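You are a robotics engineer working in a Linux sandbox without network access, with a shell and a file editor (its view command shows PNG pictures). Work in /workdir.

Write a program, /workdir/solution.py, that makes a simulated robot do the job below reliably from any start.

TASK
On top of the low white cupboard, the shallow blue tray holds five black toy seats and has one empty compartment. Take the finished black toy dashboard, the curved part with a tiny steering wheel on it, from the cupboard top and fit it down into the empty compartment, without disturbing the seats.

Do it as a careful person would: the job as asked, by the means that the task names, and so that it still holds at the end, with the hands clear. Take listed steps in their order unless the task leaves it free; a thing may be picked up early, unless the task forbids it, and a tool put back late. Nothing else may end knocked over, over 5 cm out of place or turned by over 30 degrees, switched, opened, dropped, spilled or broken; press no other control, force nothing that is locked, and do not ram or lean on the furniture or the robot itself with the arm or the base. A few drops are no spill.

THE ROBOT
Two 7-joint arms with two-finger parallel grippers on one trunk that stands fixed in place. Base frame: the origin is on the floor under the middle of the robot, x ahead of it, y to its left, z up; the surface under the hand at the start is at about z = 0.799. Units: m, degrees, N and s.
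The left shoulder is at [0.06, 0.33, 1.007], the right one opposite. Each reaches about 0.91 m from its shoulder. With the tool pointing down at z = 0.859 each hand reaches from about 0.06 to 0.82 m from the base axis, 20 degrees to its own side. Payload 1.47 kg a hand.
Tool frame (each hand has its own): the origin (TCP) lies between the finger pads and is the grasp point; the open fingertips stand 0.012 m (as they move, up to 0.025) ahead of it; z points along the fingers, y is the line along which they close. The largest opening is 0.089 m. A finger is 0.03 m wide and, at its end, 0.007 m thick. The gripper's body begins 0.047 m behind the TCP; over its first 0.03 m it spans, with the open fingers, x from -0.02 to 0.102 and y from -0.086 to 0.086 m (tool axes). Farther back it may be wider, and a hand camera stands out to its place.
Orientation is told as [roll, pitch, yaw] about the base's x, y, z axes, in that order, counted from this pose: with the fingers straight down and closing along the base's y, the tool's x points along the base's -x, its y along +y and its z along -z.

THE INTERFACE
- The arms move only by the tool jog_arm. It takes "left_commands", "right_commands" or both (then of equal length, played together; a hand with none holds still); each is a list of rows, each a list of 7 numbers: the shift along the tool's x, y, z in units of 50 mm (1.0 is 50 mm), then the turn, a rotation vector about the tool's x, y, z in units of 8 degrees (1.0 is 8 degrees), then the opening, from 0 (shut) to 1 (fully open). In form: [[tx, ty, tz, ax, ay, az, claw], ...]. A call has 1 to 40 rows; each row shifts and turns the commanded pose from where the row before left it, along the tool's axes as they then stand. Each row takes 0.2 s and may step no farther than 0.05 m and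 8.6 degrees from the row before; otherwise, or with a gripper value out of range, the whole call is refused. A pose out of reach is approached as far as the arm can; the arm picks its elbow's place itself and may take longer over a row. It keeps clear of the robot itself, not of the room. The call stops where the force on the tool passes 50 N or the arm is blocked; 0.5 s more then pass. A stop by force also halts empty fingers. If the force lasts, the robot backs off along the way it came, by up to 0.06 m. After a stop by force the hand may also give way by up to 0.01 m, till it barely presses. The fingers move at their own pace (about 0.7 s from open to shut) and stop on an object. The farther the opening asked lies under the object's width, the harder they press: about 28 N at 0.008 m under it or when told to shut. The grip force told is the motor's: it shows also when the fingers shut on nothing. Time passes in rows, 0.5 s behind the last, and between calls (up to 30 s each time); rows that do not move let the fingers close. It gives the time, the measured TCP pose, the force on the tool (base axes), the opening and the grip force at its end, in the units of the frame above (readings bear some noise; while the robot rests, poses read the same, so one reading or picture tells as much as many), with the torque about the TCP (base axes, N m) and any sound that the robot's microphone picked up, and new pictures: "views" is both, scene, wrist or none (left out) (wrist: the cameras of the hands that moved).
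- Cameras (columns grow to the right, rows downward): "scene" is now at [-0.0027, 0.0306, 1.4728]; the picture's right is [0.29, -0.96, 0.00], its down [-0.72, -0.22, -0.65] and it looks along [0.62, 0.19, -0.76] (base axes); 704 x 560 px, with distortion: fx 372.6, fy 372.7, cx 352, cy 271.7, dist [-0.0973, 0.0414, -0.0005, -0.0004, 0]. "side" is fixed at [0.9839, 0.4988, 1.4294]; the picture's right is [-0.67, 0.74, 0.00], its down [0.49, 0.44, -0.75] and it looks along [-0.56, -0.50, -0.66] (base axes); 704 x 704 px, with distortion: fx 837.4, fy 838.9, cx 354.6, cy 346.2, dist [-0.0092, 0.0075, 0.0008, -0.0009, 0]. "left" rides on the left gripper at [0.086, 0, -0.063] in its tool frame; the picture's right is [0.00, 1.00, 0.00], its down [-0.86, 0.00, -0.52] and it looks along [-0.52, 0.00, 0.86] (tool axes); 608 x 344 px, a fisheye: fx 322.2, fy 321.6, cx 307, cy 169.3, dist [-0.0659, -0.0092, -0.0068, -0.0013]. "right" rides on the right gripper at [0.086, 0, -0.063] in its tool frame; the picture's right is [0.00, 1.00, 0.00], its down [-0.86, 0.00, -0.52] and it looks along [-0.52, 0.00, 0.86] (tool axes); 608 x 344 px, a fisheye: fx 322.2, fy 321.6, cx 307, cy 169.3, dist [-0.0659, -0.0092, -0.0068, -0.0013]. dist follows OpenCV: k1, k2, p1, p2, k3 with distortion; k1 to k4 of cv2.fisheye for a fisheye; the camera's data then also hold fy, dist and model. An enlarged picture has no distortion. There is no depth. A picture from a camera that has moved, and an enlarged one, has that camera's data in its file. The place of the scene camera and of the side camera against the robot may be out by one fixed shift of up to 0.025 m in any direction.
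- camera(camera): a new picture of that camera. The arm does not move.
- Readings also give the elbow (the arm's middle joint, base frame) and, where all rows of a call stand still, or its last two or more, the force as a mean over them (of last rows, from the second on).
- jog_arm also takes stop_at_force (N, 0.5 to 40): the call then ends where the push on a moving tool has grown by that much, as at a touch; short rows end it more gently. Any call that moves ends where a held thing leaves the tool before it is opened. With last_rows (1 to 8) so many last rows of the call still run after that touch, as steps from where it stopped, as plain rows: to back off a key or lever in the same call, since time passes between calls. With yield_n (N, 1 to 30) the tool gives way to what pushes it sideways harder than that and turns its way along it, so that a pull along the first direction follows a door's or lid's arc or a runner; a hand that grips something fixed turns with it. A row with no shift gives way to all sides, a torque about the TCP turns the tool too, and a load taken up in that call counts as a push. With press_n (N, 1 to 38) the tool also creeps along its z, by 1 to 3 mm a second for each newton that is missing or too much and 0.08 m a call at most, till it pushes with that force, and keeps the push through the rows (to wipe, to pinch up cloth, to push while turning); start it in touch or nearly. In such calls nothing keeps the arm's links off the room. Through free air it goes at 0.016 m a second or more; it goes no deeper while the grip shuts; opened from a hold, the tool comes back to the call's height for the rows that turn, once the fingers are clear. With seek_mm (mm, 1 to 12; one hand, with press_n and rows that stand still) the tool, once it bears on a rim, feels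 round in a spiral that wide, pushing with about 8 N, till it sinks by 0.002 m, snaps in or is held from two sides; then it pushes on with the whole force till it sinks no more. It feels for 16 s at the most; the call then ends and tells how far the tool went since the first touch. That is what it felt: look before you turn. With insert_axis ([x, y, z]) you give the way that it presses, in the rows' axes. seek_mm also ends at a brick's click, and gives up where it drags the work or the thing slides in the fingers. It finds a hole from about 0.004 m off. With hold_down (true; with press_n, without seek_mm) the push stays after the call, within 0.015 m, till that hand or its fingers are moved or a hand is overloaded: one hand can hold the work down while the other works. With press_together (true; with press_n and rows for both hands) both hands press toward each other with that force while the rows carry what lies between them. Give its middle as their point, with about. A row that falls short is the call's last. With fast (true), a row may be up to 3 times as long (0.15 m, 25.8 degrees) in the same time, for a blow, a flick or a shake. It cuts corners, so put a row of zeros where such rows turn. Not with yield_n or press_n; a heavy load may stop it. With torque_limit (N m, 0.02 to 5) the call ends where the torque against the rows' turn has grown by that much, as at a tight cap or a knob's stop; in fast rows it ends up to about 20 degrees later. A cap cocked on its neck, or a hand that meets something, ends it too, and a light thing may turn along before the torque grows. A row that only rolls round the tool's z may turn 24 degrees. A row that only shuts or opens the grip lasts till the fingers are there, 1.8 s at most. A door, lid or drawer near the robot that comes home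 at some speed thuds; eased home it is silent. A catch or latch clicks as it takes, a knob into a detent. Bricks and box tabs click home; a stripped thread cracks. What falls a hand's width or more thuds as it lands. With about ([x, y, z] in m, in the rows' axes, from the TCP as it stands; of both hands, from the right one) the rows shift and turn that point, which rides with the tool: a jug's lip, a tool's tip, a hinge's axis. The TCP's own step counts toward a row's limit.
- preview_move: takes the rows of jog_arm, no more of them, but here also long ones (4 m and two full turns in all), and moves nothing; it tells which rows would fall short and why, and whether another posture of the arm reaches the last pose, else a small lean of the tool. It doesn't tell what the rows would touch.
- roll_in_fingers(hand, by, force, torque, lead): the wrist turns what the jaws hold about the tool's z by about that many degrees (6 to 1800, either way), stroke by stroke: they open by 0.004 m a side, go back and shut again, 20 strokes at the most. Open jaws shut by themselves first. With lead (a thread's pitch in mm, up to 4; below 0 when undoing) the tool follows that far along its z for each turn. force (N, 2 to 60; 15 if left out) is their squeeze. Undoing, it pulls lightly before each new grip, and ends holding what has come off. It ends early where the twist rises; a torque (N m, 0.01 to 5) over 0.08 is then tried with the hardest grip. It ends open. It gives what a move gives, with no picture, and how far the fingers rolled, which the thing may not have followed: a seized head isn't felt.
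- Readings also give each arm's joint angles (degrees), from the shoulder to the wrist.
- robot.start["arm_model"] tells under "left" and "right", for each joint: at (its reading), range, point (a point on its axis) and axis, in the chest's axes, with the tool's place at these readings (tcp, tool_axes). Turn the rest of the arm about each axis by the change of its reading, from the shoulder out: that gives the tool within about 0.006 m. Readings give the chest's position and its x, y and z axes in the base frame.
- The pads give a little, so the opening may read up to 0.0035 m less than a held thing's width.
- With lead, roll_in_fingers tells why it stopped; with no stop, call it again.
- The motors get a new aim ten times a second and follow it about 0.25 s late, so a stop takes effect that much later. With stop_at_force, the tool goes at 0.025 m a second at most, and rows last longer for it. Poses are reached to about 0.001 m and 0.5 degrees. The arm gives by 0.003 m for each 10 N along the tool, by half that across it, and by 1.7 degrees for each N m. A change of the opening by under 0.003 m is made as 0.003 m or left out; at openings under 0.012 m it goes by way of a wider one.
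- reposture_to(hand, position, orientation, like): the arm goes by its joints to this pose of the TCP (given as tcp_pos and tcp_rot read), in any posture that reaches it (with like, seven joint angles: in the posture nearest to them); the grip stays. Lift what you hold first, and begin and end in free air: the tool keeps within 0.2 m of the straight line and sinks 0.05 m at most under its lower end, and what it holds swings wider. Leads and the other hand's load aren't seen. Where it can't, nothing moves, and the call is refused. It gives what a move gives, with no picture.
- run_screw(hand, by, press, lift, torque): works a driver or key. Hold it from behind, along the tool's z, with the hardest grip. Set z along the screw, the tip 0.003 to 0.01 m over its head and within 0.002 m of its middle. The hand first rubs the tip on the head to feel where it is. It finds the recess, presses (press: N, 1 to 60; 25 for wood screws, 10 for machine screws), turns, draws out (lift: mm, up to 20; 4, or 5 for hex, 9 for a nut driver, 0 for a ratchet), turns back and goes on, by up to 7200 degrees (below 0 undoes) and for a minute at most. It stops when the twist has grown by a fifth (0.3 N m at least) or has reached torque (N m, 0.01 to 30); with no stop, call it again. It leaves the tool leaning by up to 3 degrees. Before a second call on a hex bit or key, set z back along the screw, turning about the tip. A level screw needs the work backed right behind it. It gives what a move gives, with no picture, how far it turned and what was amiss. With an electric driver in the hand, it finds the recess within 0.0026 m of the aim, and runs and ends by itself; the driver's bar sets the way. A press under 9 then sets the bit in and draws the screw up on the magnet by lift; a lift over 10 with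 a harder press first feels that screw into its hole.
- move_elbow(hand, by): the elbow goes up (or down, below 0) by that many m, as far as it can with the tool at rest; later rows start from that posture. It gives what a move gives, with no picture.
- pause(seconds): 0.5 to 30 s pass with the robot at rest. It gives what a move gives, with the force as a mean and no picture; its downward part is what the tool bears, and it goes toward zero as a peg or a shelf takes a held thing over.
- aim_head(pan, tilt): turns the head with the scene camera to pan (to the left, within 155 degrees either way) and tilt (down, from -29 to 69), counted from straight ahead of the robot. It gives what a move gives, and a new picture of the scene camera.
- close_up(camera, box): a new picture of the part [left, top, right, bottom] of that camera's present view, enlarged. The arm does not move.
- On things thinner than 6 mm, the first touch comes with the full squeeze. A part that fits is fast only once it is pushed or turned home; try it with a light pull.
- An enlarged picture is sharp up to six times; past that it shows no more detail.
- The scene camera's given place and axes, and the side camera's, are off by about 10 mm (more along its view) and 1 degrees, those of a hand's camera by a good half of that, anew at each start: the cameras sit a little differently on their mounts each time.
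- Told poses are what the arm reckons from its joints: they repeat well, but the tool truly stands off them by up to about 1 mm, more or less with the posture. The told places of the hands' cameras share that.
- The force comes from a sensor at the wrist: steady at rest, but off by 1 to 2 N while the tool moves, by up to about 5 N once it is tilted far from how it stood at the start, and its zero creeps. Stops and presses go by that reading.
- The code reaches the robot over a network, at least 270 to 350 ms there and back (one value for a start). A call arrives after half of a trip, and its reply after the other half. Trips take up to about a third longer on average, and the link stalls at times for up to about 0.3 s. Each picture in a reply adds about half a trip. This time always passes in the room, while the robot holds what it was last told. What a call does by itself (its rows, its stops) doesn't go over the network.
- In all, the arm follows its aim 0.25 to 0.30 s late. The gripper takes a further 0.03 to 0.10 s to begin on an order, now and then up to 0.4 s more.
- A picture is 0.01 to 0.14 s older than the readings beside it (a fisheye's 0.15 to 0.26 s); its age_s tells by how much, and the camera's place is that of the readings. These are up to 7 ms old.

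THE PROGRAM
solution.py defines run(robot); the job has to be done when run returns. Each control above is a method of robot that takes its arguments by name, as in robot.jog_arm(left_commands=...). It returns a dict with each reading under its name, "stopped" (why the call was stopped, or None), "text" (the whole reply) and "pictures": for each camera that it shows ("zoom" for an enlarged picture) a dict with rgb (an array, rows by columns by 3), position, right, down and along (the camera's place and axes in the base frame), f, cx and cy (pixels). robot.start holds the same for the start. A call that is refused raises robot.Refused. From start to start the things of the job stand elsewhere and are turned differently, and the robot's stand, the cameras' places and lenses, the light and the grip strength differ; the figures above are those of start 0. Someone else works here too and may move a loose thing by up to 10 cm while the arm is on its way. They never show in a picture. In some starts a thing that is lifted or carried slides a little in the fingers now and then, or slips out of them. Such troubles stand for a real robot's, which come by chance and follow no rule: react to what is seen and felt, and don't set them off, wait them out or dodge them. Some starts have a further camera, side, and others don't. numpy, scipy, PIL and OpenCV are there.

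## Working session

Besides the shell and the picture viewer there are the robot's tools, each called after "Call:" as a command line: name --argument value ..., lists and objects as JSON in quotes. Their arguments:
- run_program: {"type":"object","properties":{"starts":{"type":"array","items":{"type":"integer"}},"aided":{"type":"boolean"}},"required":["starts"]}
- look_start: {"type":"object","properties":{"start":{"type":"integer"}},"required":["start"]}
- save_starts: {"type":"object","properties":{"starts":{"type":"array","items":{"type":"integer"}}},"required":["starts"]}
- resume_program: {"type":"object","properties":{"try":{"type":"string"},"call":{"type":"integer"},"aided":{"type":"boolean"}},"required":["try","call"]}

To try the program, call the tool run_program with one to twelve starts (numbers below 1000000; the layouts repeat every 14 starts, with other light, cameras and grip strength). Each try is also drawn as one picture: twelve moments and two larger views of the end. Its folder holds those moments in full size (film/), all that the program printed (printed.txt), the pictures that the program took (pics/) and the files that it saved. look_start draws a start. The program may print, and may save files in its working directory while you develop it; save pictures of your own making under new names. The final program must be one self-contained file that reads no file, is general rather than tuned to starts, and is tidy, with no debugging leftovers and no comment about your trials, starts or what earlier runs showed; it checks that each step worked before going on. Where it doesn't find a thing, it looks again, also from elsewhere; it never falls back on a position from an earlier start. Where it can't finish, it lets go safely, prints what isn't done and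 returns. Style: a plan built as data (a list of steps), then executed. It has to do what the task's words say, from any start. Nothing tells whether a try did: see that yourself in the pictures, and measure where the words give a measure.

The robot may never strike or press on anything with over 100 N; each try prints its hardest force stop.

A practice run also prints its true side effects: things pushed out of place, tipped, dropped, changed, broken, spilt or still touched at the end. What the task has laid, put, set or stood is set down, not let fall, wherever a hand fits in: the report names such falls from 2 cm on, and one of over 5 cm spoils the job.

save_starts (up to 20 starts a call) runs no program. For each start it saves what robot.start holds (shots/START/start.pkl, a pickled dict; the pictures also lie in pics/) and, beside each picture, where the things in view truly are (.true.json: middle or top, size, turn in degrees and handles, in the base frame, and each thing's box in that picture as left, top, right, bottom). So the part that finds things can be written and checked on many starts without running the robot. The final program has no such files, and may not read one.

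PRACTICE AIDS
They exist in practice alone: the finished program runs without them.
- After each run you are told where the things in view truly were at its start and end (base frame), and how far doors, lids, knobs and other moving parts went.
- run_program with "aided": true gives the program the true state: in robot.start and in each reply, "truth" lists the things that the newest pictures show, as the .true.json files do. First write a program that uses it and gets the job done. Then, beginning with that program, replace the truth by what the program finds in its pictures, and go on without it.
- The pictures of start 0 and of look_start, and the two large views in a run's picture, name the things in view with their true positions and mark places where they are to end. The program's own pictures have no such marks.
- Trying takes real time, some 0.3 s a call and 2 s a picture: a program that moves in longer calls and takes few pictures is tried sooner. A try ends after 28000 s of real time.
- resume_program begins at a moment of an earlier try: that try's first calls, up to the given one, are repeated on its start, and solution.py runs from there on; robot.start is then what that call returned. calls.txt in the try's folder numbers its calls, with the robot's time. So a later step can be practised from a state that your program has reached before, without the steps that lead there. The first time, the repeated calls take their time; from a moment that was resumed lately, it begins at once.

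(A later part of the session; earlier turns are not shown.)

Call:
run_program --starts '[0,1,2,3,5,7,8,9,10,12,13]' --aided true

```text
start 0: the program ran to its end; ended at 27 s after 14 calls; force stops 0; side effects: none; picture: runs/007_start0/film.png
truly, at the start (base frame, m): finished toy dashboard middle [0.665, 0.235, 0.804], turned 151.0 degrees; front right cell of the blue packing tray top [0.74, -0.002, 0.802], turned -90.0 degrees; yellow weighing dish middle [0.651, 0.32, 0.81], turned -86.0 degrees; tape dispenser middle [0.79, 0.32, 0.836], turned -80.0 degrees; parts bin middle [0.69, -0.2, 0.862], turned -93.0 degrees; lot card middle [0.51, 0.66, 0.761], turned -94.0 degrees; toy rear seat middle [0.741, 0.126, 0.809], turned -90.0 degrees; toy rear seat middle [0.741, 0.064, 0.809], turned -90.0 degrees; toy rear seat middle [0.782, 0.126, 0.809], turned -90.0 degrees; toy rear seat middle [0.782, 0.002, 0.809], turned -90.0 degrees; fume fan cord middle [0.735, 0.649, 0.768]; blue packing tray middle [0.761, 0.06, 0.808], turned -90.0 degrees; toy rear seat middle [0.782, 0.064, 0.809], turned -90.0 degrees
truly, at the end (base frame, m): finished toy dashboard middle [0.665, 0.235, 0.804], turned 151.0 degrees; front right cell of the blue packing tray top [0.74, -0.002, 0.802], turned -90.0 degrees; yellow weighing dish middle [0.651, 0.32, 0.81], turned -86.0 degrees; toy rear seat middle [0.741, 0.126, 0.809], turned -90.0 degrees; tape dispenser middle [0.79, 0.32, 0.836], turned -80.0 degrees; toy rear seat middle [0.782, 0.126, 0.809], turned -90.0 degrees; toy rear seat middle [0.741, 0.064, 0.809], turned -90.0 degrees; blue packing tray middle [0.761, 0.06, 0.808], turned -90.0 degrees; toy rear seat middle [0.782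, 0.064, 0.809], turned -90.0 degrees; toy rear seat middle [0.782, 0.002, 0.809], turned -90.0 degrees

start 1: the program ran to its end; ended at 27 s after 14 calls; force stops 0; side effects: none; picture: runs/007_start1/film.png
truly, at the start (base frame, m): finished toy dashboard middle [0.59, -0.033, 0.804], turned 4.0 degrees; front right cell of the blue packing tray top [0.739, -0.067, 0.802], turned -90.0 degrees; parts bin middle [0.74, -0.2, 0.862], turned -93.0 degrees; yellow weighing dish middle [0.65, 0.255, 0.81], turned -86.0 degrees; toy rear seat middle [0.74, 0.061, 0.809], turned -90.0 degrees; toy rear seat middle [0.781, -0.063, 0.809], turned -90.0 degrees; toy rear seat middle [0.74, -0.001, 0.809], turned -90.0 degrees; toy rear seat middle [0.781, 0.061, 0.809], turned -90.0 degrees; blue packing tray middle [0.76, -0.005, 0.808], turned -90.0 degrees; toy rear seat middle [0.781, -0.001, 0.809], turned -90.0 degrees
truly, at the end (base frame, m): finished toy dashboard middle [0.59, -0.033, 0.804], turned 4.0 degrees; front right cell of the blue packing tray top [0.739, -0.067, 0.802], turned -90.0 degrees; toy rear seat middle [0.74, -0.001, 0.809], turned -90.0 degrees; toy rear seat middle [0.74, 0.061, 0.809], turned -90.0 degrees; blue packing tray middle [0.76, -0.005, 0.808], turned -90.0 degrees; toy rear seat middle [0.781, -0.001, 0.809], turned -90.0 degrees; toy rear seat middle [0.781, -0.063, 0.809], turned -90.0 degrees; toy rear seat middle [0.781, 0.061, 0.809], turned -90.0 degrees; parts bin middle [0.74, -0.2, 0.862], turned -93.0 degrees; yellow weighing dish middle [0.65, 0.255, 0.81], turned -86.0 degrees

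start 2: the program ran to its end; ended at 28 s after 14 calls; force stops 0; side effects: none; picture: runs/007_start2/film.png
truly, at the start (base frame, m): finished toy dashboard middle [0.533, 0.043, 0.804], turned -55.0 degrees; front right cell of the blue packing tray top [0.689, -0.037, 0.802], turned -90.0 degrees; parts bin middle [0.69, -0.2, 0.862], turned -93.0 degrees; yellow weighing dish middle [0.6, 0.285, 0.81], turned -86.0 degrees; toy rear seat middle [0.69, 0.029, 0.809], turned -90.0 degrees; toy rear seat middle [0.731, -0.033, 0.809], turned -90.0 degrees; blue packing tray middle [0.71, 0.025, 0.808], turned -90.0 degrees; toy rear seat middle [0.69, 0.091, 0.809], turned -90.0 degrees; toy rear seat middle [0.731, 0.029, 0.809], turned -90.0 degrees; toy rear seat middle [0.731, 0.091, 0.809], turned -90.0 degrees
truly, at the end (base frame, m): finished toy dashboard middle [0.533, 0.043, 0.804], turned -55.0 degrees; front right cell of the blue packing tray top [0.689, -0.037, 0.802], turned -90.0 degrees; toy rear seat middle [0.69, 0.091, 0.809], turned -90.0 degrees; toy rear seat middle [0.69, 0.029, 0.809], turned -90.0 degrees; blue packing tray middle [0.71, 0.025, 0.808], turned -90.0 degrees; toy rear seat middle [0.731, 0.091, 0.809], turned -90.0 degrees; toy rear seat middle [0.731, 0.029, 0.809], turned -90.0 degrees; yellow weighing dish middle [0.6, 0.285, 0.81], turned -86.0 degrees; toy rear seat middle [0.731, -0.033, 0.809], turned -90.0 degrees; parts bin middle [0.69, -0.2, 0.862], turned -93.0 degrees; tape dispenser middle [0.79, 0.32, 0.836], turned -80.0 degrees

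start 3: the program ran to its end; ended at 26 s after 14 calls; force stops 0; side effects: none; picture: runs/007_start3/film.png
truly, at the start (base frame, m): finished toy dashboard middle [0.574, 0.23, 0.804], turned 111.0 degrees; front right cell of the blue packing tray top [0.739, -0.01, 0.802], turned -90.0 degrees; yellow weighing dish middle [0.65, 0.312, 0.81], turned -86.0 degrees
truly, at the end (base frame, m): finished toy dashboard middle [0.574, 0.23, 0.804], turned 111.0 degrees; front right cell of the blue packing tray top [0.739, -0.01, 0.802], turned -90.0 degrees; yellow weighing dish middle [0.65, 0.312, 0.81], turned -86.0 degrees; toy rear seat middle [0.74, 0.118, 0.809], turned -90.0 degrees; toy rear seat middle [0.781, 0.118, 0.809], turned -90.0 degrees; toy rear seat middle [0.74, 0.056, 0.809], turned -90.0 degrees; blue packing tray middle [0.76, 0.052, 0.808], turned -90.0 degrees; tape dispenser middle [0.84, 0.27, 0.836], turned -80.0 degrees; toy rear seat middle [0.781, 0.056, 0.809], turned -90.0 degrees; toy rear seat middle [0.781, -0.006, 0.809], turned -90.0 degrees; lot card middle [0.56, 0.61, 0.761], turned -94.0 degrees

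start 5: the program ran to its end; ended at 28 s after 14 calls; force stops 0; side effects: none; picture: runs/007_start5/film.png
truly, at the start (base frame, m): finished toy dashboard middle [0.54, 0.052, 0.804], turned -167.0 degrees; front right cell of the blue packing tray top [0.689, -0.042, 0.802], turned -90.0 degrees; parts bin middle [0.69, -0.2, 0.862], turned -93.0 degrees; yellow weighing dish middle [0.6, 0.28, 0.81], turned -86.0 degrees; toy rear seat middle [0.69, 0.024, 0.809], turned -90.0 degrees; toy rear seat middle [0.731, -0.038, 0.809], turned -90.0 degrees; blue packing tray middle [0.71, 0.02, 0.808], turned -90.0 degrees; toy rear seat middle [0.731, 0.024, 0.809], turned -90.0 degrees
truly, at the end (base frame, m): finished toy dashboard middle [0.54, 0.052, 0.804], turned -167.0 degrees; front right cell of the blue packing tray top [0.689, -0.042, 0.802], turned -90.0 degrees; toy rear seat middle [0.69, 0.086, 0.809], turned -90.0 degrees; toy rear seat middle [0.69, 0.024, 0.809], turned -90.0 degrees; blue packing tray middle [0.71, 0.02, 0.808], turned -90.0 degrees; toy rear seat middle [0.731, 0.086, 0.809], turned -90.0 degrees; yellow weighing dish middle [0.6, 0.28, 0.81], turned -86.0 degrees; toy rear seat middle [0.731, 0.024, 0.809], turned -90.0 degrees; toy rear seat middle [0.731, -0.038, 0.809], turned -90.0 degrees; parts bin middle [0.69, -0.2, 0.862], turned -93.0 degrees; tape dispenser middle [0.79, 0.32, 0.836], turned -80.0 degrees

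start 7: the program ran to its end; ended at 27 s after 14 calls; force stops 0; side effects: none; picture: runs/007_start7/film.png
truly, at the start (base frame, m): finished toy dashboard middle [0.68, 0.228, 0.804], turned 50.0 degrees; front right cell of the blue packing tray top [0.731, -0.002, 0.802], turned -90.0 degrees; yellow weighing dish middle [0.642, 0.32, 0.81], turned -86.0 degrees; parts bin middle [0.69, -0.2, 0.862], turned -93.0 degrees; toy rear seat middle [0.732, 0.126, 0.809], turned -90.0 degrees
truly, at the end (base frame, m): finished toy dashboard middle [0.68, 0.228, 0.804], turned 50.0 degrees; front right cell of the blue packing tray top [0.731, -0.002, 0.802], turned -90.0 degrees; yellow weighing dish middle [0.642, 0.32, 0.81], turned -86.0 degrees; toy rear seat middle [0.732, 0.126, 0.809], turned -90.0 degrees; tape dispenser middle [0.79, 0.32, 0.836], turned -80.0 degrees; toy rear seat middle [0.773, 0.126, 0.809], turned -90.0 degrees; toy rear seat middle [0.732, 0.064, 0.809], turned -90.0 degrees; blue packing tray middle [0.752, 0.06, 0.808], turned -90.0 degrees; toy rear seat middle [0.773, 0.064, 0.809], turned -90.0 degrees; toy rear seat middle [0.773, 0.002, 0.809], turned -90.0 degrees

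start 8: the program ran to its end; ended at 27 s after 14 calls; force stops 0; side effects: none; picture: runs/007_start8/film.png
truly, at the start (base frame, m): finished toy dashboard middle [0.732, 0.072, 0.804], turned -110.0 degrees; front right cell of the blue packing tray top [0.789, 0.013, 0.802], turned -90.0 degrees
truly, at the end (base frame, m): finished toy dashboard middle [0.732, 0.072, 0.804], turned -110.0 degrees; front right cell of the blue packing tray top [0.789, 0.013, 0.802], turned -90.0 degrees; toy rear seat middle [0.79, 0.079, 0.809], turned -90.0 degrees; toy rear seat middle [0.79, 0.141, 0.809], turned -90.0 degrees; blue packing tray middle [0.81, 0.075, 0.808], turned -90.0 degrees; toy rear seat middle [0.831, 0.079, 0.809], turned -90.0 degrees; toy rear seat middle [0.831, 0.141, 0.809], turned -90.0 degrees; toy rear seat middle [0.831, 0.017, 0.809], turned -90.0 degrees; yellow weighing dish middle [0.7, 0.335, 0.81], turned -86.0 degrees; tape dispenser middle [0.89, 0.27, 0.836], turned -80.0 degrees; parts bin middle [0.79, -0.25, 0.862], turned -93.0 degrees

start 9: the program ran to its end; ended at 26 s after 14 calls; force stops 0; side effects: none; picture: runs/007_start9/film.png
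truly, at the start (base frame, m): finished toy dashboard middle [0.619, 0.207, 0.804], turned 82.0 degrees; front right cell of the blue packing tray top [0.781, -0.002, 0.802], turned -90.0 degrees; yellow weighing dish middle [0.692, 0.32, 0.81], turned -86.0 degrees; parts bin middle [0.69, -0.2, 0.862], turned -93.0 degrees
truly, at the end (base frame, m): finished toy dashboard middle [0.619, 0.207, 0.804], turned 82.0 degrees; front right cell of the blue packing tray top [0.781, -0.002, 0.802], turned -90.0 degrees; yellow weighing dish middle [0.692, 0.32, 0.81], turned -86.0 degrees; toy rear seat middle [0.782, 0.126, 0.809], turned -90.0 degrees; tape dispenser middle [0.79, 0.32, 0.836], turned -80.0 degrees; toy rear seat middle [0.782, 0.064, 0.809], turned -90.0 degrees; toy rear seat middle [0.823, 0.126, 0.809], turned -90.0 degrees; blue packing tray middle [0.802, 0.06, 0.808], turned -90.0 degrees; toy rear seat middle [0.823, 0.064, 0.809], turned -90.0 degrees; toy rear seat middle [0.823, 0.002, 0.809], turned -90.0 degrees

start 10: the program ran to its end; ended at 31 s after 14 calls; force stops 0; side effects: none; picture: runs/007_start10/film.png
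truly, at the start (base frame, m): finished toy dashboard middle [0.58, 0.162, 0.804], turned -64.0 degrees; front right cell of the blue packing tray top [0.829, -0.002, 0.802], turned -90.0 degrees; yellow weighing dish middle [0.74, 0.32, 0.81], turned -86.0 degrees
truly, at the end (base frame, m): finished toy dashboard middle [0.58, 0.162, 0.804], turned -64.0 degrees; front right cell of the blue packing tray top [0.829, -0.002, 0.802], turned -90.0 degrees; yellow weighing dish middle [0.74, 0.32, 0.81], turned -86.0 degrees; toy rear seat middle [0.83, 0.126, 0.809], turned -90.0 degrees; toy rear seat middle [0.83, 0.064, 0.809], turned -90.0 degrees; tape dispenser middle [0.84, 0.32, 0.836], turned -80.0 degrees; blue packing tray middle [0.85, 0.06, 0.808], turned -90.0 degrees; toy rear seat middle [0.871, 0.126, 0.809], turned -90.0 degrees; toy rear seat middle [0.871, 0.064, 0.809], turned -90.0 degrees; toy rear seat middle [0.871, 0.002, 0.809], turned -90.0 degrees; parts bin middle [0.74, -0.2, 0.862], turned -93.0 degrees

start 12: the program ran to its end; ended at 29 s after 14 calls; force stops 0; side effects: none; picture: runs/007_start12/film.png
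truly, at the start (base frame, m): finished toy dashboard middle [0.599, 0.048, 0.804], turned 86.0 degrees; front right cell of the blue packing tray top [0.693, -0.002, 0.802], turned -90.0 degrees; parts bin middle [0.74, -0.2, 0.862], turned -93.0 degrees; toy rear seat middle [0.735, 0.002, 0.809], turned -90.0 degrees; toy rear seat middle [0.694, 0.064, 0.809], turned -90.0 degrees; blue packing tray middle [0.714, 0.06, 0.808], turned -90.0 degrees; yellow weighing dish middle [0.604, 0.32, 0.81], turned -86.0 degrees; toy rear seat middle [0.735, 0.064, 0.809], turned -90.0 degrees; toy rear seat middle [0.694, 0.126, 0.809], turned -90.0 degrees
truly, at the end (base frame, m): finished toy dashboard middle [0.599, 0.048, 0.804], turned 86.0 degrees; front right cell of the blue packing tray top [0.693, -0.002, 0.802], turned -90.0 degrees; toy rear seat middle [0.694, 0.064, 0.809], turned -90.0 degrees; toy rear seat middle [0.694, 0.126, 0.809], turned -90.0 degrees; blue packing tray middle [0.714, 0.06, 0.808], turned -90.0 degrees; toy rear seat middle [0.735, 0.064, 0.809], turned -90.0 degrees; toy rear seat middle [0.735, 0.126, 0.809], turned -90.0 degrees; toy rear seat middle [0.735, 0.002, 0.809], turned -90.0 degrees; yellow weighing dish middle [0.604, 0.32, 0.81], turned -86.0 degrees; parts bin middle [0.74, -0.2, 0.862], turned -93.0 degrees; tape dispenser middle [0.84, 0.32, 0.836], turned -80.0 degrees

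start 13: the program ran to its end; ended at 29 s after 14 calls; force stops 0; side effects: none; picture: runs/007_start13/film.png
truly, at the start (base frame, m): finished toy dashboard middle [0.569, -0.008, 0.804], turned -40.0 degrees; front right cell of the blue packing tray top [0.739, -0.052, 0.802], turned -90.0 degrees; yellow weighing dish middle [0.65, 0.27, 0.81], turned -86.0 degrees; parts bin middle [0.74, -0.2, 0.862], turned -93.0 degrees; toy rear seat middle [0.74, 0.076, 0.809], turned -90.0 degrees; toy rear seat middle [0.74, 0.014, 0.809], turned -90.0 degrees; toy rear seat middle [0.781, -0.048, 0.809], turned -90.0 degrees
truly, at the end (base frame, m): finished toy dashboard middle [0.569, -0.008, 0.804], turned -40.0 degrees; front right cell of the blue packing tray top [0.739, -0.052, 0.802], turned -90.0 degrees; toy rear seat middle [0.74, 0.014, 0.809], turned -90.0 degrees; toy rear seat middle [0.74, 0.076, 0.809], turned -90.0 degrees; blue packing tray middle [0.76, 0.01, 0.808], turned -90.0 degrees; toy rear seat middle [0.781, 0.014, 0.809], turned -90.0 degrees; toy rear seat middle [0.781, 0.076, 0.809], turned -90.0 degrees; toy rear seat middle [0.781, -0.048, 0.809], turned -90.0 degrees; yellow weighing dish middle [0.65, 0.27, 0.81], turned -86.0 degrees; parts bin middle [0.74, -0.2, 0.862], turned -93.0 degrees
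```

```bash
cd /workdir; ls; ls dev runs | head -80; cat solution.py; cat runs/007_start0/log.txt
```

```text
dev
pics
runs
shots
solution.py
start0
viz
dev:
base.py
clr.py
he4.npy
hull.pkl
kin.py
model.pkl
model.py
recon.py
recon2.py
recon3.py
recon4.py
sheet.py

runs:
002_start4
003_start4
004_start4
005_start10
006_start4
007_start0
007_start1
007_start10
007_start12
007_start13
007_start2
007_start3
007_start5
007_start7
007_start8
007_start9
import numpy as np, cv2, pickle, json
from scipy.spatial.transform import Rotation as Rot
R0=np.diag([-1.,1,-1])
def rpy2R(r): return Rot.from_euler('xyz',r,degrees=True).as_matrix()@R0
def R2rpy(R): return Rot.from_matrix(R@R0).as_euler('xyz',degrees=True)
def pose(s,h): return np.array(s[h+'_tcp_pos']),rpy2R(s[h+'_tcp_rot'])
def rows(p0,Ra,p1,Rb,claw,step=0.045,turn=8.0):
    rv=Rot.from_matrix(Ra.T@Rb).as_rotvec()
    n=int(max(1,np.ceil(np.linalg.norm(p1-p0)/step),np.ceil(np.degrees(np.linalg.norm(rv))/turn)))
    out=[];R=Ra
    for i in range(n):
        t=R.T@(p1-p0)/n/0.05
        out.append([*map(float,t),*map(float,np.degrees(rv)/n/8),float(claw)])
        R=R@Rot.from_rotvec(rv/n).as_matrix()
    return out
class Arm:
    def __init__(s,robot): s.r=robot; s.s=robot.start; s.claw={'left':1,'right':1}; s.log=[]
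    def go(s,h,p,R,claw=None,views='none',step=0.045,**kw):
        if claw is not None: s.claw[h]=claw
        p0,Ra=pose(s.s,h)
        r=rows(p0,Ra,np.array(p,float),R,s.claw[h],step)
        r+= [[0,0,0,0,0,0,s.claw[h]]]
        while r:
            s.s=s.r.jog_arm(**{h+'_commands':r[:40]},views=views,**kw); r=r[40:]
        q,Q=pose(s.s,h)
        print('go',h,np.round(p,4),np.round(R2rpy(R),1),'err',np.round((q-p)*1000,1),round(np.degrees(Rot.from_matrix(Q.T@R).magnitude()),2),s.s['stopped'],s.s[h+'_joint angles'],s.s[h+'_force'],s.s[h+'_gripper_width'])
        return s.s
def project(pic,P):
    P=np.atleast_2d(P)-pic['position']
    c=np.stack([P@pic['right'],P@pic['down'],P@pic['along']],1)
    x=c[:,:2]/c[:,2:]
    r=np.linalg.norm(x,axis=1,keepdims=True)+1e-12
    m=pic.get('model')
    if m=='fisheye':
        k=pic['dist'];t=np.arctan(r)
        x=x/r*t*(1+k[0]*t**2+k[1]*t**4+k[2]*t**6+k[3]*t**8)
    elif m=='radial':
        k=pic['dist'];x=x*(1+k[0]*r**2+k[1]*r**4)
    return x*[pic['f'],pic.get('fy',pic['f'])]+[pic['cx'],pic['cy']]
def Rz(a): return Rot.from_euler('z',a,degrees=True).as_matrix()
def Ry(a): return Rot.from_euler('y',a,degrees=True).as_matrix()
def Rx(a): return Rot.from_euler('x',a,degrees=True).as_matrix()
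def lean(h,th,roll=0): return Rz(h)@Rx(roll)@Ry(-th)@Rz(180)@R0
def tip(w): return 0.059098+0.061-0.15+np.sqrt(0.055**2-(w/2-0.009)**2)
def fk(m,q,chest=np.array([0,0,1.007])):
    R=np.eye(3);t=np.zeros(3);pts=[];axs=[]
    for at,p,a,qi in zip(m['at'],m['point'],m['axis'],q):
        p=np.array(p);a=np.array(a)/np.linalg.norm(a)
        pts.append(R@p+t+chest);axs.append(R@a)
        r=Rot.from_rotvec(a*np.radians(qi-at)).as_matrix()
        t=t+R@(p-r@p);R=R@r
    return R@m['tcp']+t+chest,R@np.array(m['tool_axes']).T,np.array(pts),np.array(axs)
def run(robot):
    log=open('log.txt','w')
    import builtins
    globals()['print']=lambda *a,**k: builtins.print(*a,file=log,flush=True,**k)
    a=Arm(robot)
    T={t['name']:t for t in robot.start['truth']}
    m=robot.start['arm_model']['right'];q=list(robot.start['right_joint angles']);q[3]-=40
    p,R,_,_=fk(m,q)
    s=robot.reposture_to(hand='right',position=p.tolist(),orientation=R2rpy(R).tolist(),like=q);print(q,s['right_joint angles'],s['right_tcp_pos'],s['right_elbow'],s['stopped'])
    s=robot.reposture_to(hand='left',position=[.45,.3,1.1],orientation=R2rpy(lean(0,20)).tolist(),like=[0,0,0,110,0,55,0]);print(s['left_joint angles'],s['left_tcp_pos'],s['left_tcp_rot'],s['stopped'],s['clock'])
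    a.s=s
    s=robot.aim_head(pan=0,tilt=43)
    shots=[dict(tag='head',pic=s['pictures']['scene'],truth=s['truth'])]
    T.update({t['name']:t for t in s['truth']})
    pic=robot.start['pictures']['left'];p0,Ra=pose(robot.start,'left')
    MR=Ra.T@np.stack([pic['right'],pic['down'],pic['along']],1);Mp=Ra.T@(pic['position']-p0)
    print(MR.round(4),Mp.round(4))
    def view(tag,P,h,tilt,roll,dist):
        Rc=Rz(h)@Ry(-tilt)@np.array([[0,-1,0],[-1,0,0],[0,0,-1.]])@Rz(roll)
        R=Rot.from_matrix(Rc@MR.T).as_matrix();p=P-Rc[:,2]*dist-R@Mp
        a.go('left',p,R)
        s=robot.camera(camera='left')
        shots.append(dict(tag=tag,pic=s['pictures']['left'],truth=s['truth'],tcp=pose(a.s,'left'),w=a.s['left_gripper_width']))
        T.update({t['name']:t for t in s['truth']})
    tr=np.array(T['front right cell of the blue packing tray']['top'])+[.021,.062,0]
    az=np.degrees(np.arctan2(tr[1]-.33,tr[0]-.06))
    view('B',tr,az,35,80,.34)
    view('C',tr,az,35,-80,.34)
    view('A',tr,0,8,0,.28)
    view('D',tr*[1,1,1]+[-.15,.05,0],0,0,0,.34)
    d=np.array(T['finished toy dashboard']['centre'])
    view('E',d,np.degrees(np.arctan2(d[1]-.33,d[0]-.06)),0,0,.27)
    s=robot.close_up(camera='left',box=[227,89,387,249])
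    shots.append(dict(tag='Ez',pic=s['pictures']['zoom'],truth=s['truth'],tcp=pose(a.s,'left'),w=a.s['left_gripper_width']))
    pickle.dump(shots,open('shots.pkl','wb'))
[25.9, -3.6, 5.3, 70.1, 0.4, 73.4, -149.0] [25.2, -3.8, 5.9, 70.5, 0.5, 73.2, -149.1] [0.5152, -0.0501, 1.3695] [0.0869, -0.3108, 1.3029] None
[2.9, -33.0, 1.7, 131.7, -0.4, 61.2, 4.5] [0.4498, 0.3001, 1.1003] [0.2, 20.1, 179.9] None 6.8
[[ 1.100e-03 -8.566e-01 -5.160e-01]
 [ 1.000e+00  6.000e-04  1.200e-03]
 [-7.000e-04 -5.160e-01  8.566e-01]] [ 0.0859 -0.0006 -0.0633]
go left [0.6404 0.1496 0.9955] [-41.   30.5  57.2] err [ 0.8  0.5 -1.4] 0.26 None [47.5, 15.0, -45.2, 111.2, 72.7, 53.4, -150.3] [0.6, -0.9, -0.2] 0.0889
go left [0.6121 0.0741 0.996 ] [ 40.9  30.6 -99.5] err [ 0.2  0.  -0.6] 0.32 None [72.7, 48.2, -56.6, 70.6, 176.5, -47.6, -71.0] [0.4, 0.5, 0.4] 0.0889
go left [0.6952 0.0595 0.976 ] [-1.000e-01  3.910e+01  1.799e+02] err [-0.6  0.3 -0.2] 0.36 None [29.9, 56.4, 5.0, 33.4, 152.2, -58.5, -140.8] [0.4, 0.2, 0.2] 0.0889
go left [0.5701 0.1095 1.0435] [-1.000e-01  3.110e+01  1.799e+02] err [0.  0.1 1. ] 0.42 None [26.0, 22.0, 8.4, 76.7, 156.6, -56.4, -138.3] [0.0, 0.1, 0.2] 0.0889
go left [0.6245 0.2409 0.9755] [-1.00e-01  3.11e+01  1.71e+02] err [-0.5  0.5 -0.4] 0.13 None [-16.4, 25.5, 38.1, 87.4, 152.4, -43.2, -158.7] [0.3, 0.2, 0.3] 0.0889
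```

```bash
cd /workdir; cat dev/base.py dev/kin.py dev/model.py dev/sheet.py dev/clr.py
```

```text
import numpy as np, cv2, pickle, json
from scipy.spatial.transform import Rotation as Rot
R0=np.diag([-1.,1,-1])
def rpy2R(r): return Rot.from_euler('xyz',r,degrees=True).as_matrix()@R0
def R2rpy(R): return Rot.from_matrix(R@R0).as_euler('xyz',degrees=True)
def pose(s,h): return np.array(s[h+'_tcp_pos']),rpy2R(s[h+'_tcp_rot'])
def rows(p0,Ra,p1,Rb,claw,step=0.045,turn=8.0):
    rv=Rot.from_matrix(Ra.T@Rb).as_rotvec()
    n=int(max(1,np.ceil(np.linalg.norm(p1-p0)/step),np.ceil(np.degrees(np.linalg.norm(rv))/turn)))
    out=[];R=Ra
    for i in range(n):
        t=R.T@(p1-p0)/n/0.05
        out.append([*map(float,t),*map(float,np.degrees(rv)/n/8),float(claw)])
        R=R@Rot.from_rotvec(rv/n).as_matrix()
    return out
class Arm:
    def __init__(s,robot): s.r=robot; s.s=robot.start; s.claw={'left':1,'right':1}; s.log=[]
    def go(s,h,p,R,claw=None,views='none',step=0.045,**kw):
        if claw is not None: s.claw[h]=claw
        p0,Ra=pose(s.s,h)
        r=rows(p0,Ra,np.array(p,float),R,s.claw[h],step)
        r+= [[0,0,0,0,0,0,s.claw[h]]]
        while r:
            s.s=s.r.jog_arm(**{h+'_commands':r[:40]},views=views,**kw); r=r[40:]
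        q,Q=pose(s.s,h)
        print('go',h,np.round(p,4),np.round(R2rpy(R),1),'err',np.round((q-p)*1000,1),round(np.degrees(Rot.from_matrix(Q.T@R).magnitude()),2),s.s['stopped'],s.s[h+'_joint angles'],s.s[h+'_force'],s.s[h+'_gripper_width'])
        return s.s
def project(pic,P):
    P=np.atleast_2d(P)-pic['position']
    c=np.stack([P@pic['right'],P@pic['down'],P@pic['along']],1)
    x=c[:,:2]/c[:,2:]
    r=np.linalg.norm(x,axis=1,keepdims=True)+1e-12
    m=pic.get('model')
    if m=='fisheye':
        k=pic['dist'];t=np.arctan(r)
        x=x/r*t*(1+k[0]*t**2+k[1]*t**4+k[2]*t**6+k[3]*t**8)
    elif m=='radial':
        k=pic['dist'];x=x*(1+k[0]*r**2+k[1]*r**4)
    return x*[pic['f'],pic.get('fy',pic['f'])]+[pic['cx'],pic['cy']]
def Rz(a): return Rot.from_euler('z',a,degrees=True).as_matrix()
def Ry(a): return Rot.from_euler('y',a,degrees=True).as_matrix()
def Rx(a): return Rot.from_euler('x',a,degrees=True).as_matrix()
def lean(h,th,roll=0): return Rz(h)@Rx(roll)@Ry(-th)@Rz(180)@R0
def tip(w): return 0.059098+0.061-0.15+np.sqrt(0.055**2-(w/2-0.009)**2)
import sys; sys.path.insert(0,'dev')
from base import *
def fk(m,q,chest=np.array([0,0,1.007])):
    R=np.eye(3);t=np.zeros(3);pts=[];axs=[]
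    for at,p,a,qi in zip(m['at'],m['point'],m['axis'],q):
        p=np.array(p);a=np.array(a)/np.linalg.norm(a)
        pts.append(R@p+t+chest);axs.append(R@a)
        r=Rot.from_rotvec(a*np.radians(qi-at)).as_matrix()
        t=t+R@(p-r@p);R=R@r
    return R@m['tcp']+t+chest,R@np.array(m['tool_axes']).T,np.array(pts),np.array(axs)
def ray(pic,uv):
    uv=np.array(uv,float).reshape(-1,1,2);K=np.array([[pic['f'],0,pic['cx']],[0,pic.get('fy',pic['f']),pic['cy']],[0,0,1]])
    x=cv2.undistortPoints(uv,K,np.array(pic['dist'],float)).reshape(-1,2)
    return x[:,:1]*pic['right']+x[:,1:]*pic['down']+pic['along']
if __name__=='__main__':
    d=pickle.load(open('shots/4/start.pkl','rb'))
    m=d['arm_model']
    p,R,pts,ax=fk(m['right'],[42.5,-20.4,-18.3,121.4,-6.4,78.2,-153.4]);print(p,pts.round(3),ax[3])
    p,R,pts,ax=fk(m['left'],[173.8,-58.5,-120.7,92.1,72.4,-46.0,-94.5]);print(p,R2rpy(R),pts.round(3))
    for s in range(14):
        d=pickle.load(open(f'shots/{s}/start.pkl','rb'));print(s,d['left_joint angles'],d['left_elbow'],d['right_joint angles'],d['right_elbow'],d['arm_model']['left']['axis'][0],d['arm_model']['right']['axis'][0],d['arm_model']['left']['point'][0])
    d=pickle.load(open('shots/0/start.pkl','rb'));pic=d['pictures']['scene']
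    r=ray(pic,[[533,440],[530,500]]);print(pic['position']+r*(-pic['position'][2]/r[:,2:]))
import sys; sys.path.insert(0,'dev')
from base import *
from scipy.optimize import least_squares
# own frame: x along length (hook +), v toward the tab, u up; mm
P0=dict(L=26,vb0=1.5,vb1=9.5,ub=4.,rim=1.2,vf=-9.,uf=9.,uf0=7.5,vlo=-7.,ulo=-.5,
 hx0=-19,hx1=-6,hv=-10.5,hu=11.5,tw=4.2,tv=19.,tu0=4.,tu1=5.2,cw=4.,cv=-10.8,cu1=8.,cu0=-3.,cv0=-9.,
 wx=-12.5,wv=-15.,wu=4.,wr=5.4,wt=0.,kx=29.6,kv0=-8.,kv1=-4.,ku=6.5,px=-27.8,pv=-7.5,pu=7.,fv=-4.,fu=-4.5,fw=1.2,sv=-7.5,su=-2.,ut=5.5)
P0.update({'L': 25.6, 'vb0': 1.8, 'vb1': 10.3, 'ub': 6.5, 'rim': 1.1, 'vf': -6.9, 'uf': 8.6, 'uf0': 7.6, 'vlo': -6.9, 'ulo': -1.6, 'hx0': -17.5, 'hx1': -6.2, 'hv': -8.4, 'hu': 10.3, 'tw': 4.3, 'tv': 19.6, 'tu0': 5.6, 'tu1': 7.1, 'cw': 3.7, 'cv': -8.5, 'cu1': 7.4, 'cu0': -4.2, 'cv0': -8.4, 'wx': -12.1, 'wv': -13.2, 'wu': 2.2, 'wr': 5.6, 'wt': 0.1, 'kx': 30.0, 'kv0': -5.3, 'kv1': -1.3, 'ku': 6.3, 'px': -27.4, 'pv': -5.6, 'pu': 6.4, 'fv': -3.0, 'fu': -4.2, 'fw': 1.2, 'sv': -6.9, 'su': -1.4, 'ut': 8.})
def box(xs,vs,us): return [(x,v,u) for x in xs for v in vs for u in us]
def pieces(p):
    g=type('g',(),p)
    xs=np.array([-1,-.8,-.55,-.28,0,.28,.55,.8,1.])
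    arc=g.vb1+(g.vb0-g.vb1)*xs**2
    body=[(x*g.L,v,u) for x,v in zip(xs,arc) for u in(g.ub,g.ub+g.rim)]
    body+=[(s*g.L*k,g.vf,u) for s in(-1,1) for k,u in((1,g.uf0),(.6,g.uf))]+[(s*g.L,g.vlo,g.ulo) for s in(-1,1)]
    hood=[(g.hx0-3,g.vf,g.uf-1),(g.hx1+2,g.vf,g.uf-1),(g.hx0+2,g.hv,g.hu),(g.hx1-2,g.hv,g.hu),(g.hx0+2,g.hv,g.hu-2),(g.hx1-2,g.hv,g.hu-2),(g.wx,5,8)]
    tab=box((-g.tw,g.tw),(8,g.tv),(g.tu0,g.tu1))
    con=[(x,v,u) for x in(-g.cw,g.cw) for v,u in((g.cv,g.cu1),(-7,g.cu1),(g.cv0,g.cu0),(-6,g.cu0))]
    a=np.arange(12)*np.pi/6
    wheel=[(g.wx+g.wr*np.cos(t),g.wv+g.wt*np.sin(t)+d,g.wu+g.wr*np.sin(t)) for t in a for d in(-.4,.4)]
    col=box((g.wx-1.7,g.wx+1.7),(g.wv,-7),(g.wu-1.7,g.wu+1.7))
    hook=[(x,v,g.ku+d) for x,v in((g.L,g.kv0+.3),(g.kx-2,g.kv0),(g.kx-.6,g.kv0+.8),(g.kx,g.kv1-1.6),(g.kx-.5,g.kv1),(g.L,g.kv0+1.5)) for d in(-.7,.7)]
    neck=box((g.L,g.L+2),(g.kv0,g.kv0+1.2),(g.ku-.7,g.ku+.7))
    pin=box((g.px,-g.L),(g.pv-.8,g.pv+.8),(g.pu-.8,g.pu+.8))
    feet=[[(s*x,v,u) for x in(g.L-1,g.L) for v,u in((g.fv-g.fw,g.fu),(g.fv+g.fw,g.fu),(g.sv,g.su),(g.sv,g.ub),(g.vb0,g.ub))] for s in(-1,1)]
    return [np.array(q,float) for q in [body,hood,tab,con,wheel,col,hook,pin]+feet]
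def outline(pcs,proj,step=6.):
    """3D samples on the silhouette as (piece,i,j,t) with 2D outward normals"""
    uv=[proj(q) for q in pcs];hulls=[cv2.convexHull(u.astype('f4'),returnPoints=False)[:,0] for u in uv]
    eq=[]
    for u,h in zip(uv,hulls):
        e=np.roll(u[h],-1,0)-u[h];n=np.stack([e[:,1],-e[:,0]],1);n/=np.linalg.norm(n,axis=1,keepdims=True)+1e-9
        eq.append((n,(n*u[h]).sum(1)))
    off=np.cumsum([0]+[len(q) for q in pcs]);out=[]
    for k,(u,h) in enumerate(zip(uv,hulls)):
        for m,(i,j) in enumerate(zip(h,np.roll(h,-1))):
            l=np.linalg.norm(u[j]-u[i]);n=int(l/step+.5)
            for t in (np.arange(n)+.5)/max(n,1):
                q=u[i]*(1-t)+u[j]*t+eq[k][0][m]*1.5
                if all((e[0]@q-e[1]).max()>0 for kk,e in enumerate(eq) if kk!=k): out.append((off[k]+i,off[k]+j,t,*eq[k][0][m],*(q-eq[k][0][m]*1.5)))
    return np.array(out)
if __name__=='__main__':
    exec(open('dev/recon.py').read().split('def box')[0].split('\n',4)[4])
    D=[x for x in s if x['tag']=='dash']
    he=np.r_[np.array([4.08,-3.99,5.1])*1e-3,np.radians([-.57,.39,-.17])]
    keys=list(P0);x=np.r_[[P0[k] for k in keys],-.47,-2.88,2.58,51.5,-24.,np.zeros(2*len(D))];nk=len(keys);x0=x.copy()
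    def world(x): 
        R=Rz(x[nk+3])@Rx(x[nk+4]);return [(q@R.T+Rz(52)@x[nk:nk+3])/1e3+[.584,.19,.8] for q in pieces(dict(zip(keys,x)))]
    def pr(x,k,P): return proj(D[k]['zoom'],he,P)+x[nk+5+2*k:nk+7+2*k]*8.5
    ims=[cv2.GaussianBlur(np.sqrt(d['zoom']['rgb'][...,:2].mean(2).astype('f4')),(0,0),1) for d in D]
    for it,rng in enumerate([8,8,6,6,5,5,4,4]):
        W=world(x);M=[]
        for k in range(len(D)):
            o=outline(W,lambda P:pr(x,k,P));ss=np.arange(-rng,rng+.1,.5)
            pts=o[:,None,5:7]+o[:,None,3:5]*ss[None,:,None]
            g=np.gradient(cv2.remap(ims[k],pts[...,0].astype('f4'),pts[...,1].astype('f4'),cv2.INTER_LINEAR,borderMode=cv2.BORDER_REPLICATE),axis=1)
            b=g.argmax(1);ok=(g.max(1)>.12)&(o[:,5:7]>3).all(1)&(o[:,5:7]<604).all(1)
            M.append((o[ok],pts[np.arange(len(o)),b][ok]))
        def res(x):
            A=np.vstack(world(x));r=[]
            for k,(o,t) in enumerate(M):
                P=A[o[:,0].astype(int)]*(1-o[:,2:3])+A[o[:,1].astype(int)]*o[:,2:3]
                r.append(((pr(x,k,P)-t)*o[:,3:5]).sum(1))
            return np.r_[np.concatenate(r),(x-x0)[:nk]*(4. if it>0 else 30),(x[nk+4]+24)*100,x[nk+5:]*3]
        o_=least_squares(res,x,loss='soft_l1',f_scale=1.5,max_nfev=6);x=o_.x
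    print('median px',np.median(abs(o_.fun)));print({k:round(float(v),1) for k,v in zip(keys,x)});print(x[nk:nk+5].round(2))
    W=world(x);A=(np.vstack(W)-[.584,.19,.8])@Rz(x[nk+3])*1e3;print(A.min(0),A.max(0))
    pickle.dump((dict(zip(keys,x)),x[nk:]),open('dev/model.pkl','wb'))
    tiles=[]
    for k in [1,2,3,4,5,7,8,9,11,13]:
        t=((D[k]['zoom']['rgb'][:,:,::-1]/255.)**.6*255).astype('uint8').copy()
        for q in outline(W,lambda P:pr(x,k,P),4)[:,5:7]: cv2.circle(t,tuple(np.round(q).astype(int).tolist()),1,(0,0,255),-1)
        tiles.append(cv2.resize(t,(380,380),interpolation=cv2.INTER_AREA))
    cv2.imwrite('viz/a.png',np.vstack([np.hstack(tiles[:5]),np.hstack(tiles[5:])]))
import pickle,cv2,numpy as np,sys
s=pickle.load(open(sys.argv[1]+'/shots.pkl','rb'))
n,sz=int(sys.argv[2]),int(sys.argv[3])
ims=[]
for x in s:
    i=cv2.resize(x['zoom']['rgb'][:,:,::-1],(sz,sz*x['zoom']['rgb'].shape[0]//x['zoom']['rgb'].shape[1]),interpolation=cv2.INTER_AREA)
    i=((i/255.)**.6*255).astype('uint8');cv2.putText(i,str(x['tag']),(4,16),0,.55,(0,0,255),1);ims.append(i)
while len(ims)%n: ims.append(ims[0]*0)
cv2.imwrite('viz/a.png',np.vstack([np.hstack(ims[i:i+n]) for i in range(0,len(ims),n)]))
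import sys; sys.path.insert(0,'dev')
from model import *
p,x=pickle.load(open('dev/model.pkl','rb'))
A=np.vstack(pieces(p))@Rx(-24).T
print('low',A[np.argsort(A[:,2])[:14]].round(1).tolist())
for a in range(-35,25,5):
    B=A@Rz(a).T;print(a,(np.array([60,39])-np.ptp(B,axis=0)[:2]).round(1),end=' | ')
print()
out=[(0,0,16),(7,0,16),(7,-8,16),(13,-8,9),(13,-36,9),(18,-41,9),(28,-48,8),(39,-58,7),(47,-73,7),(45,-80,7),(24,-104,7)]
w=.063
pts=np.array([(sx*h,sy*(w*500+dy),dz) for dy,dz,h in out for sx in(-1,1) for sy in(-1,1)]+[(sx*h,sy*51,z) for sx in(-1,1) for sy in(-1,1) for h,z in((22,-68),(37,-170))])+[10.5,0,4.5]
for th in(45,55,60):
  for roll in (0,-6):
    r=[]
    for psi in (-10,-15,-20,-25,-30):
        W=pts@lean(psi,th,roll).T+[739,-67,823];W=W[W[:,2]<930]
        r.append(((W-[740,-200,0])@Rz(-3)[:,1]-75).min().round(1))
    print(th,roll,r)
```

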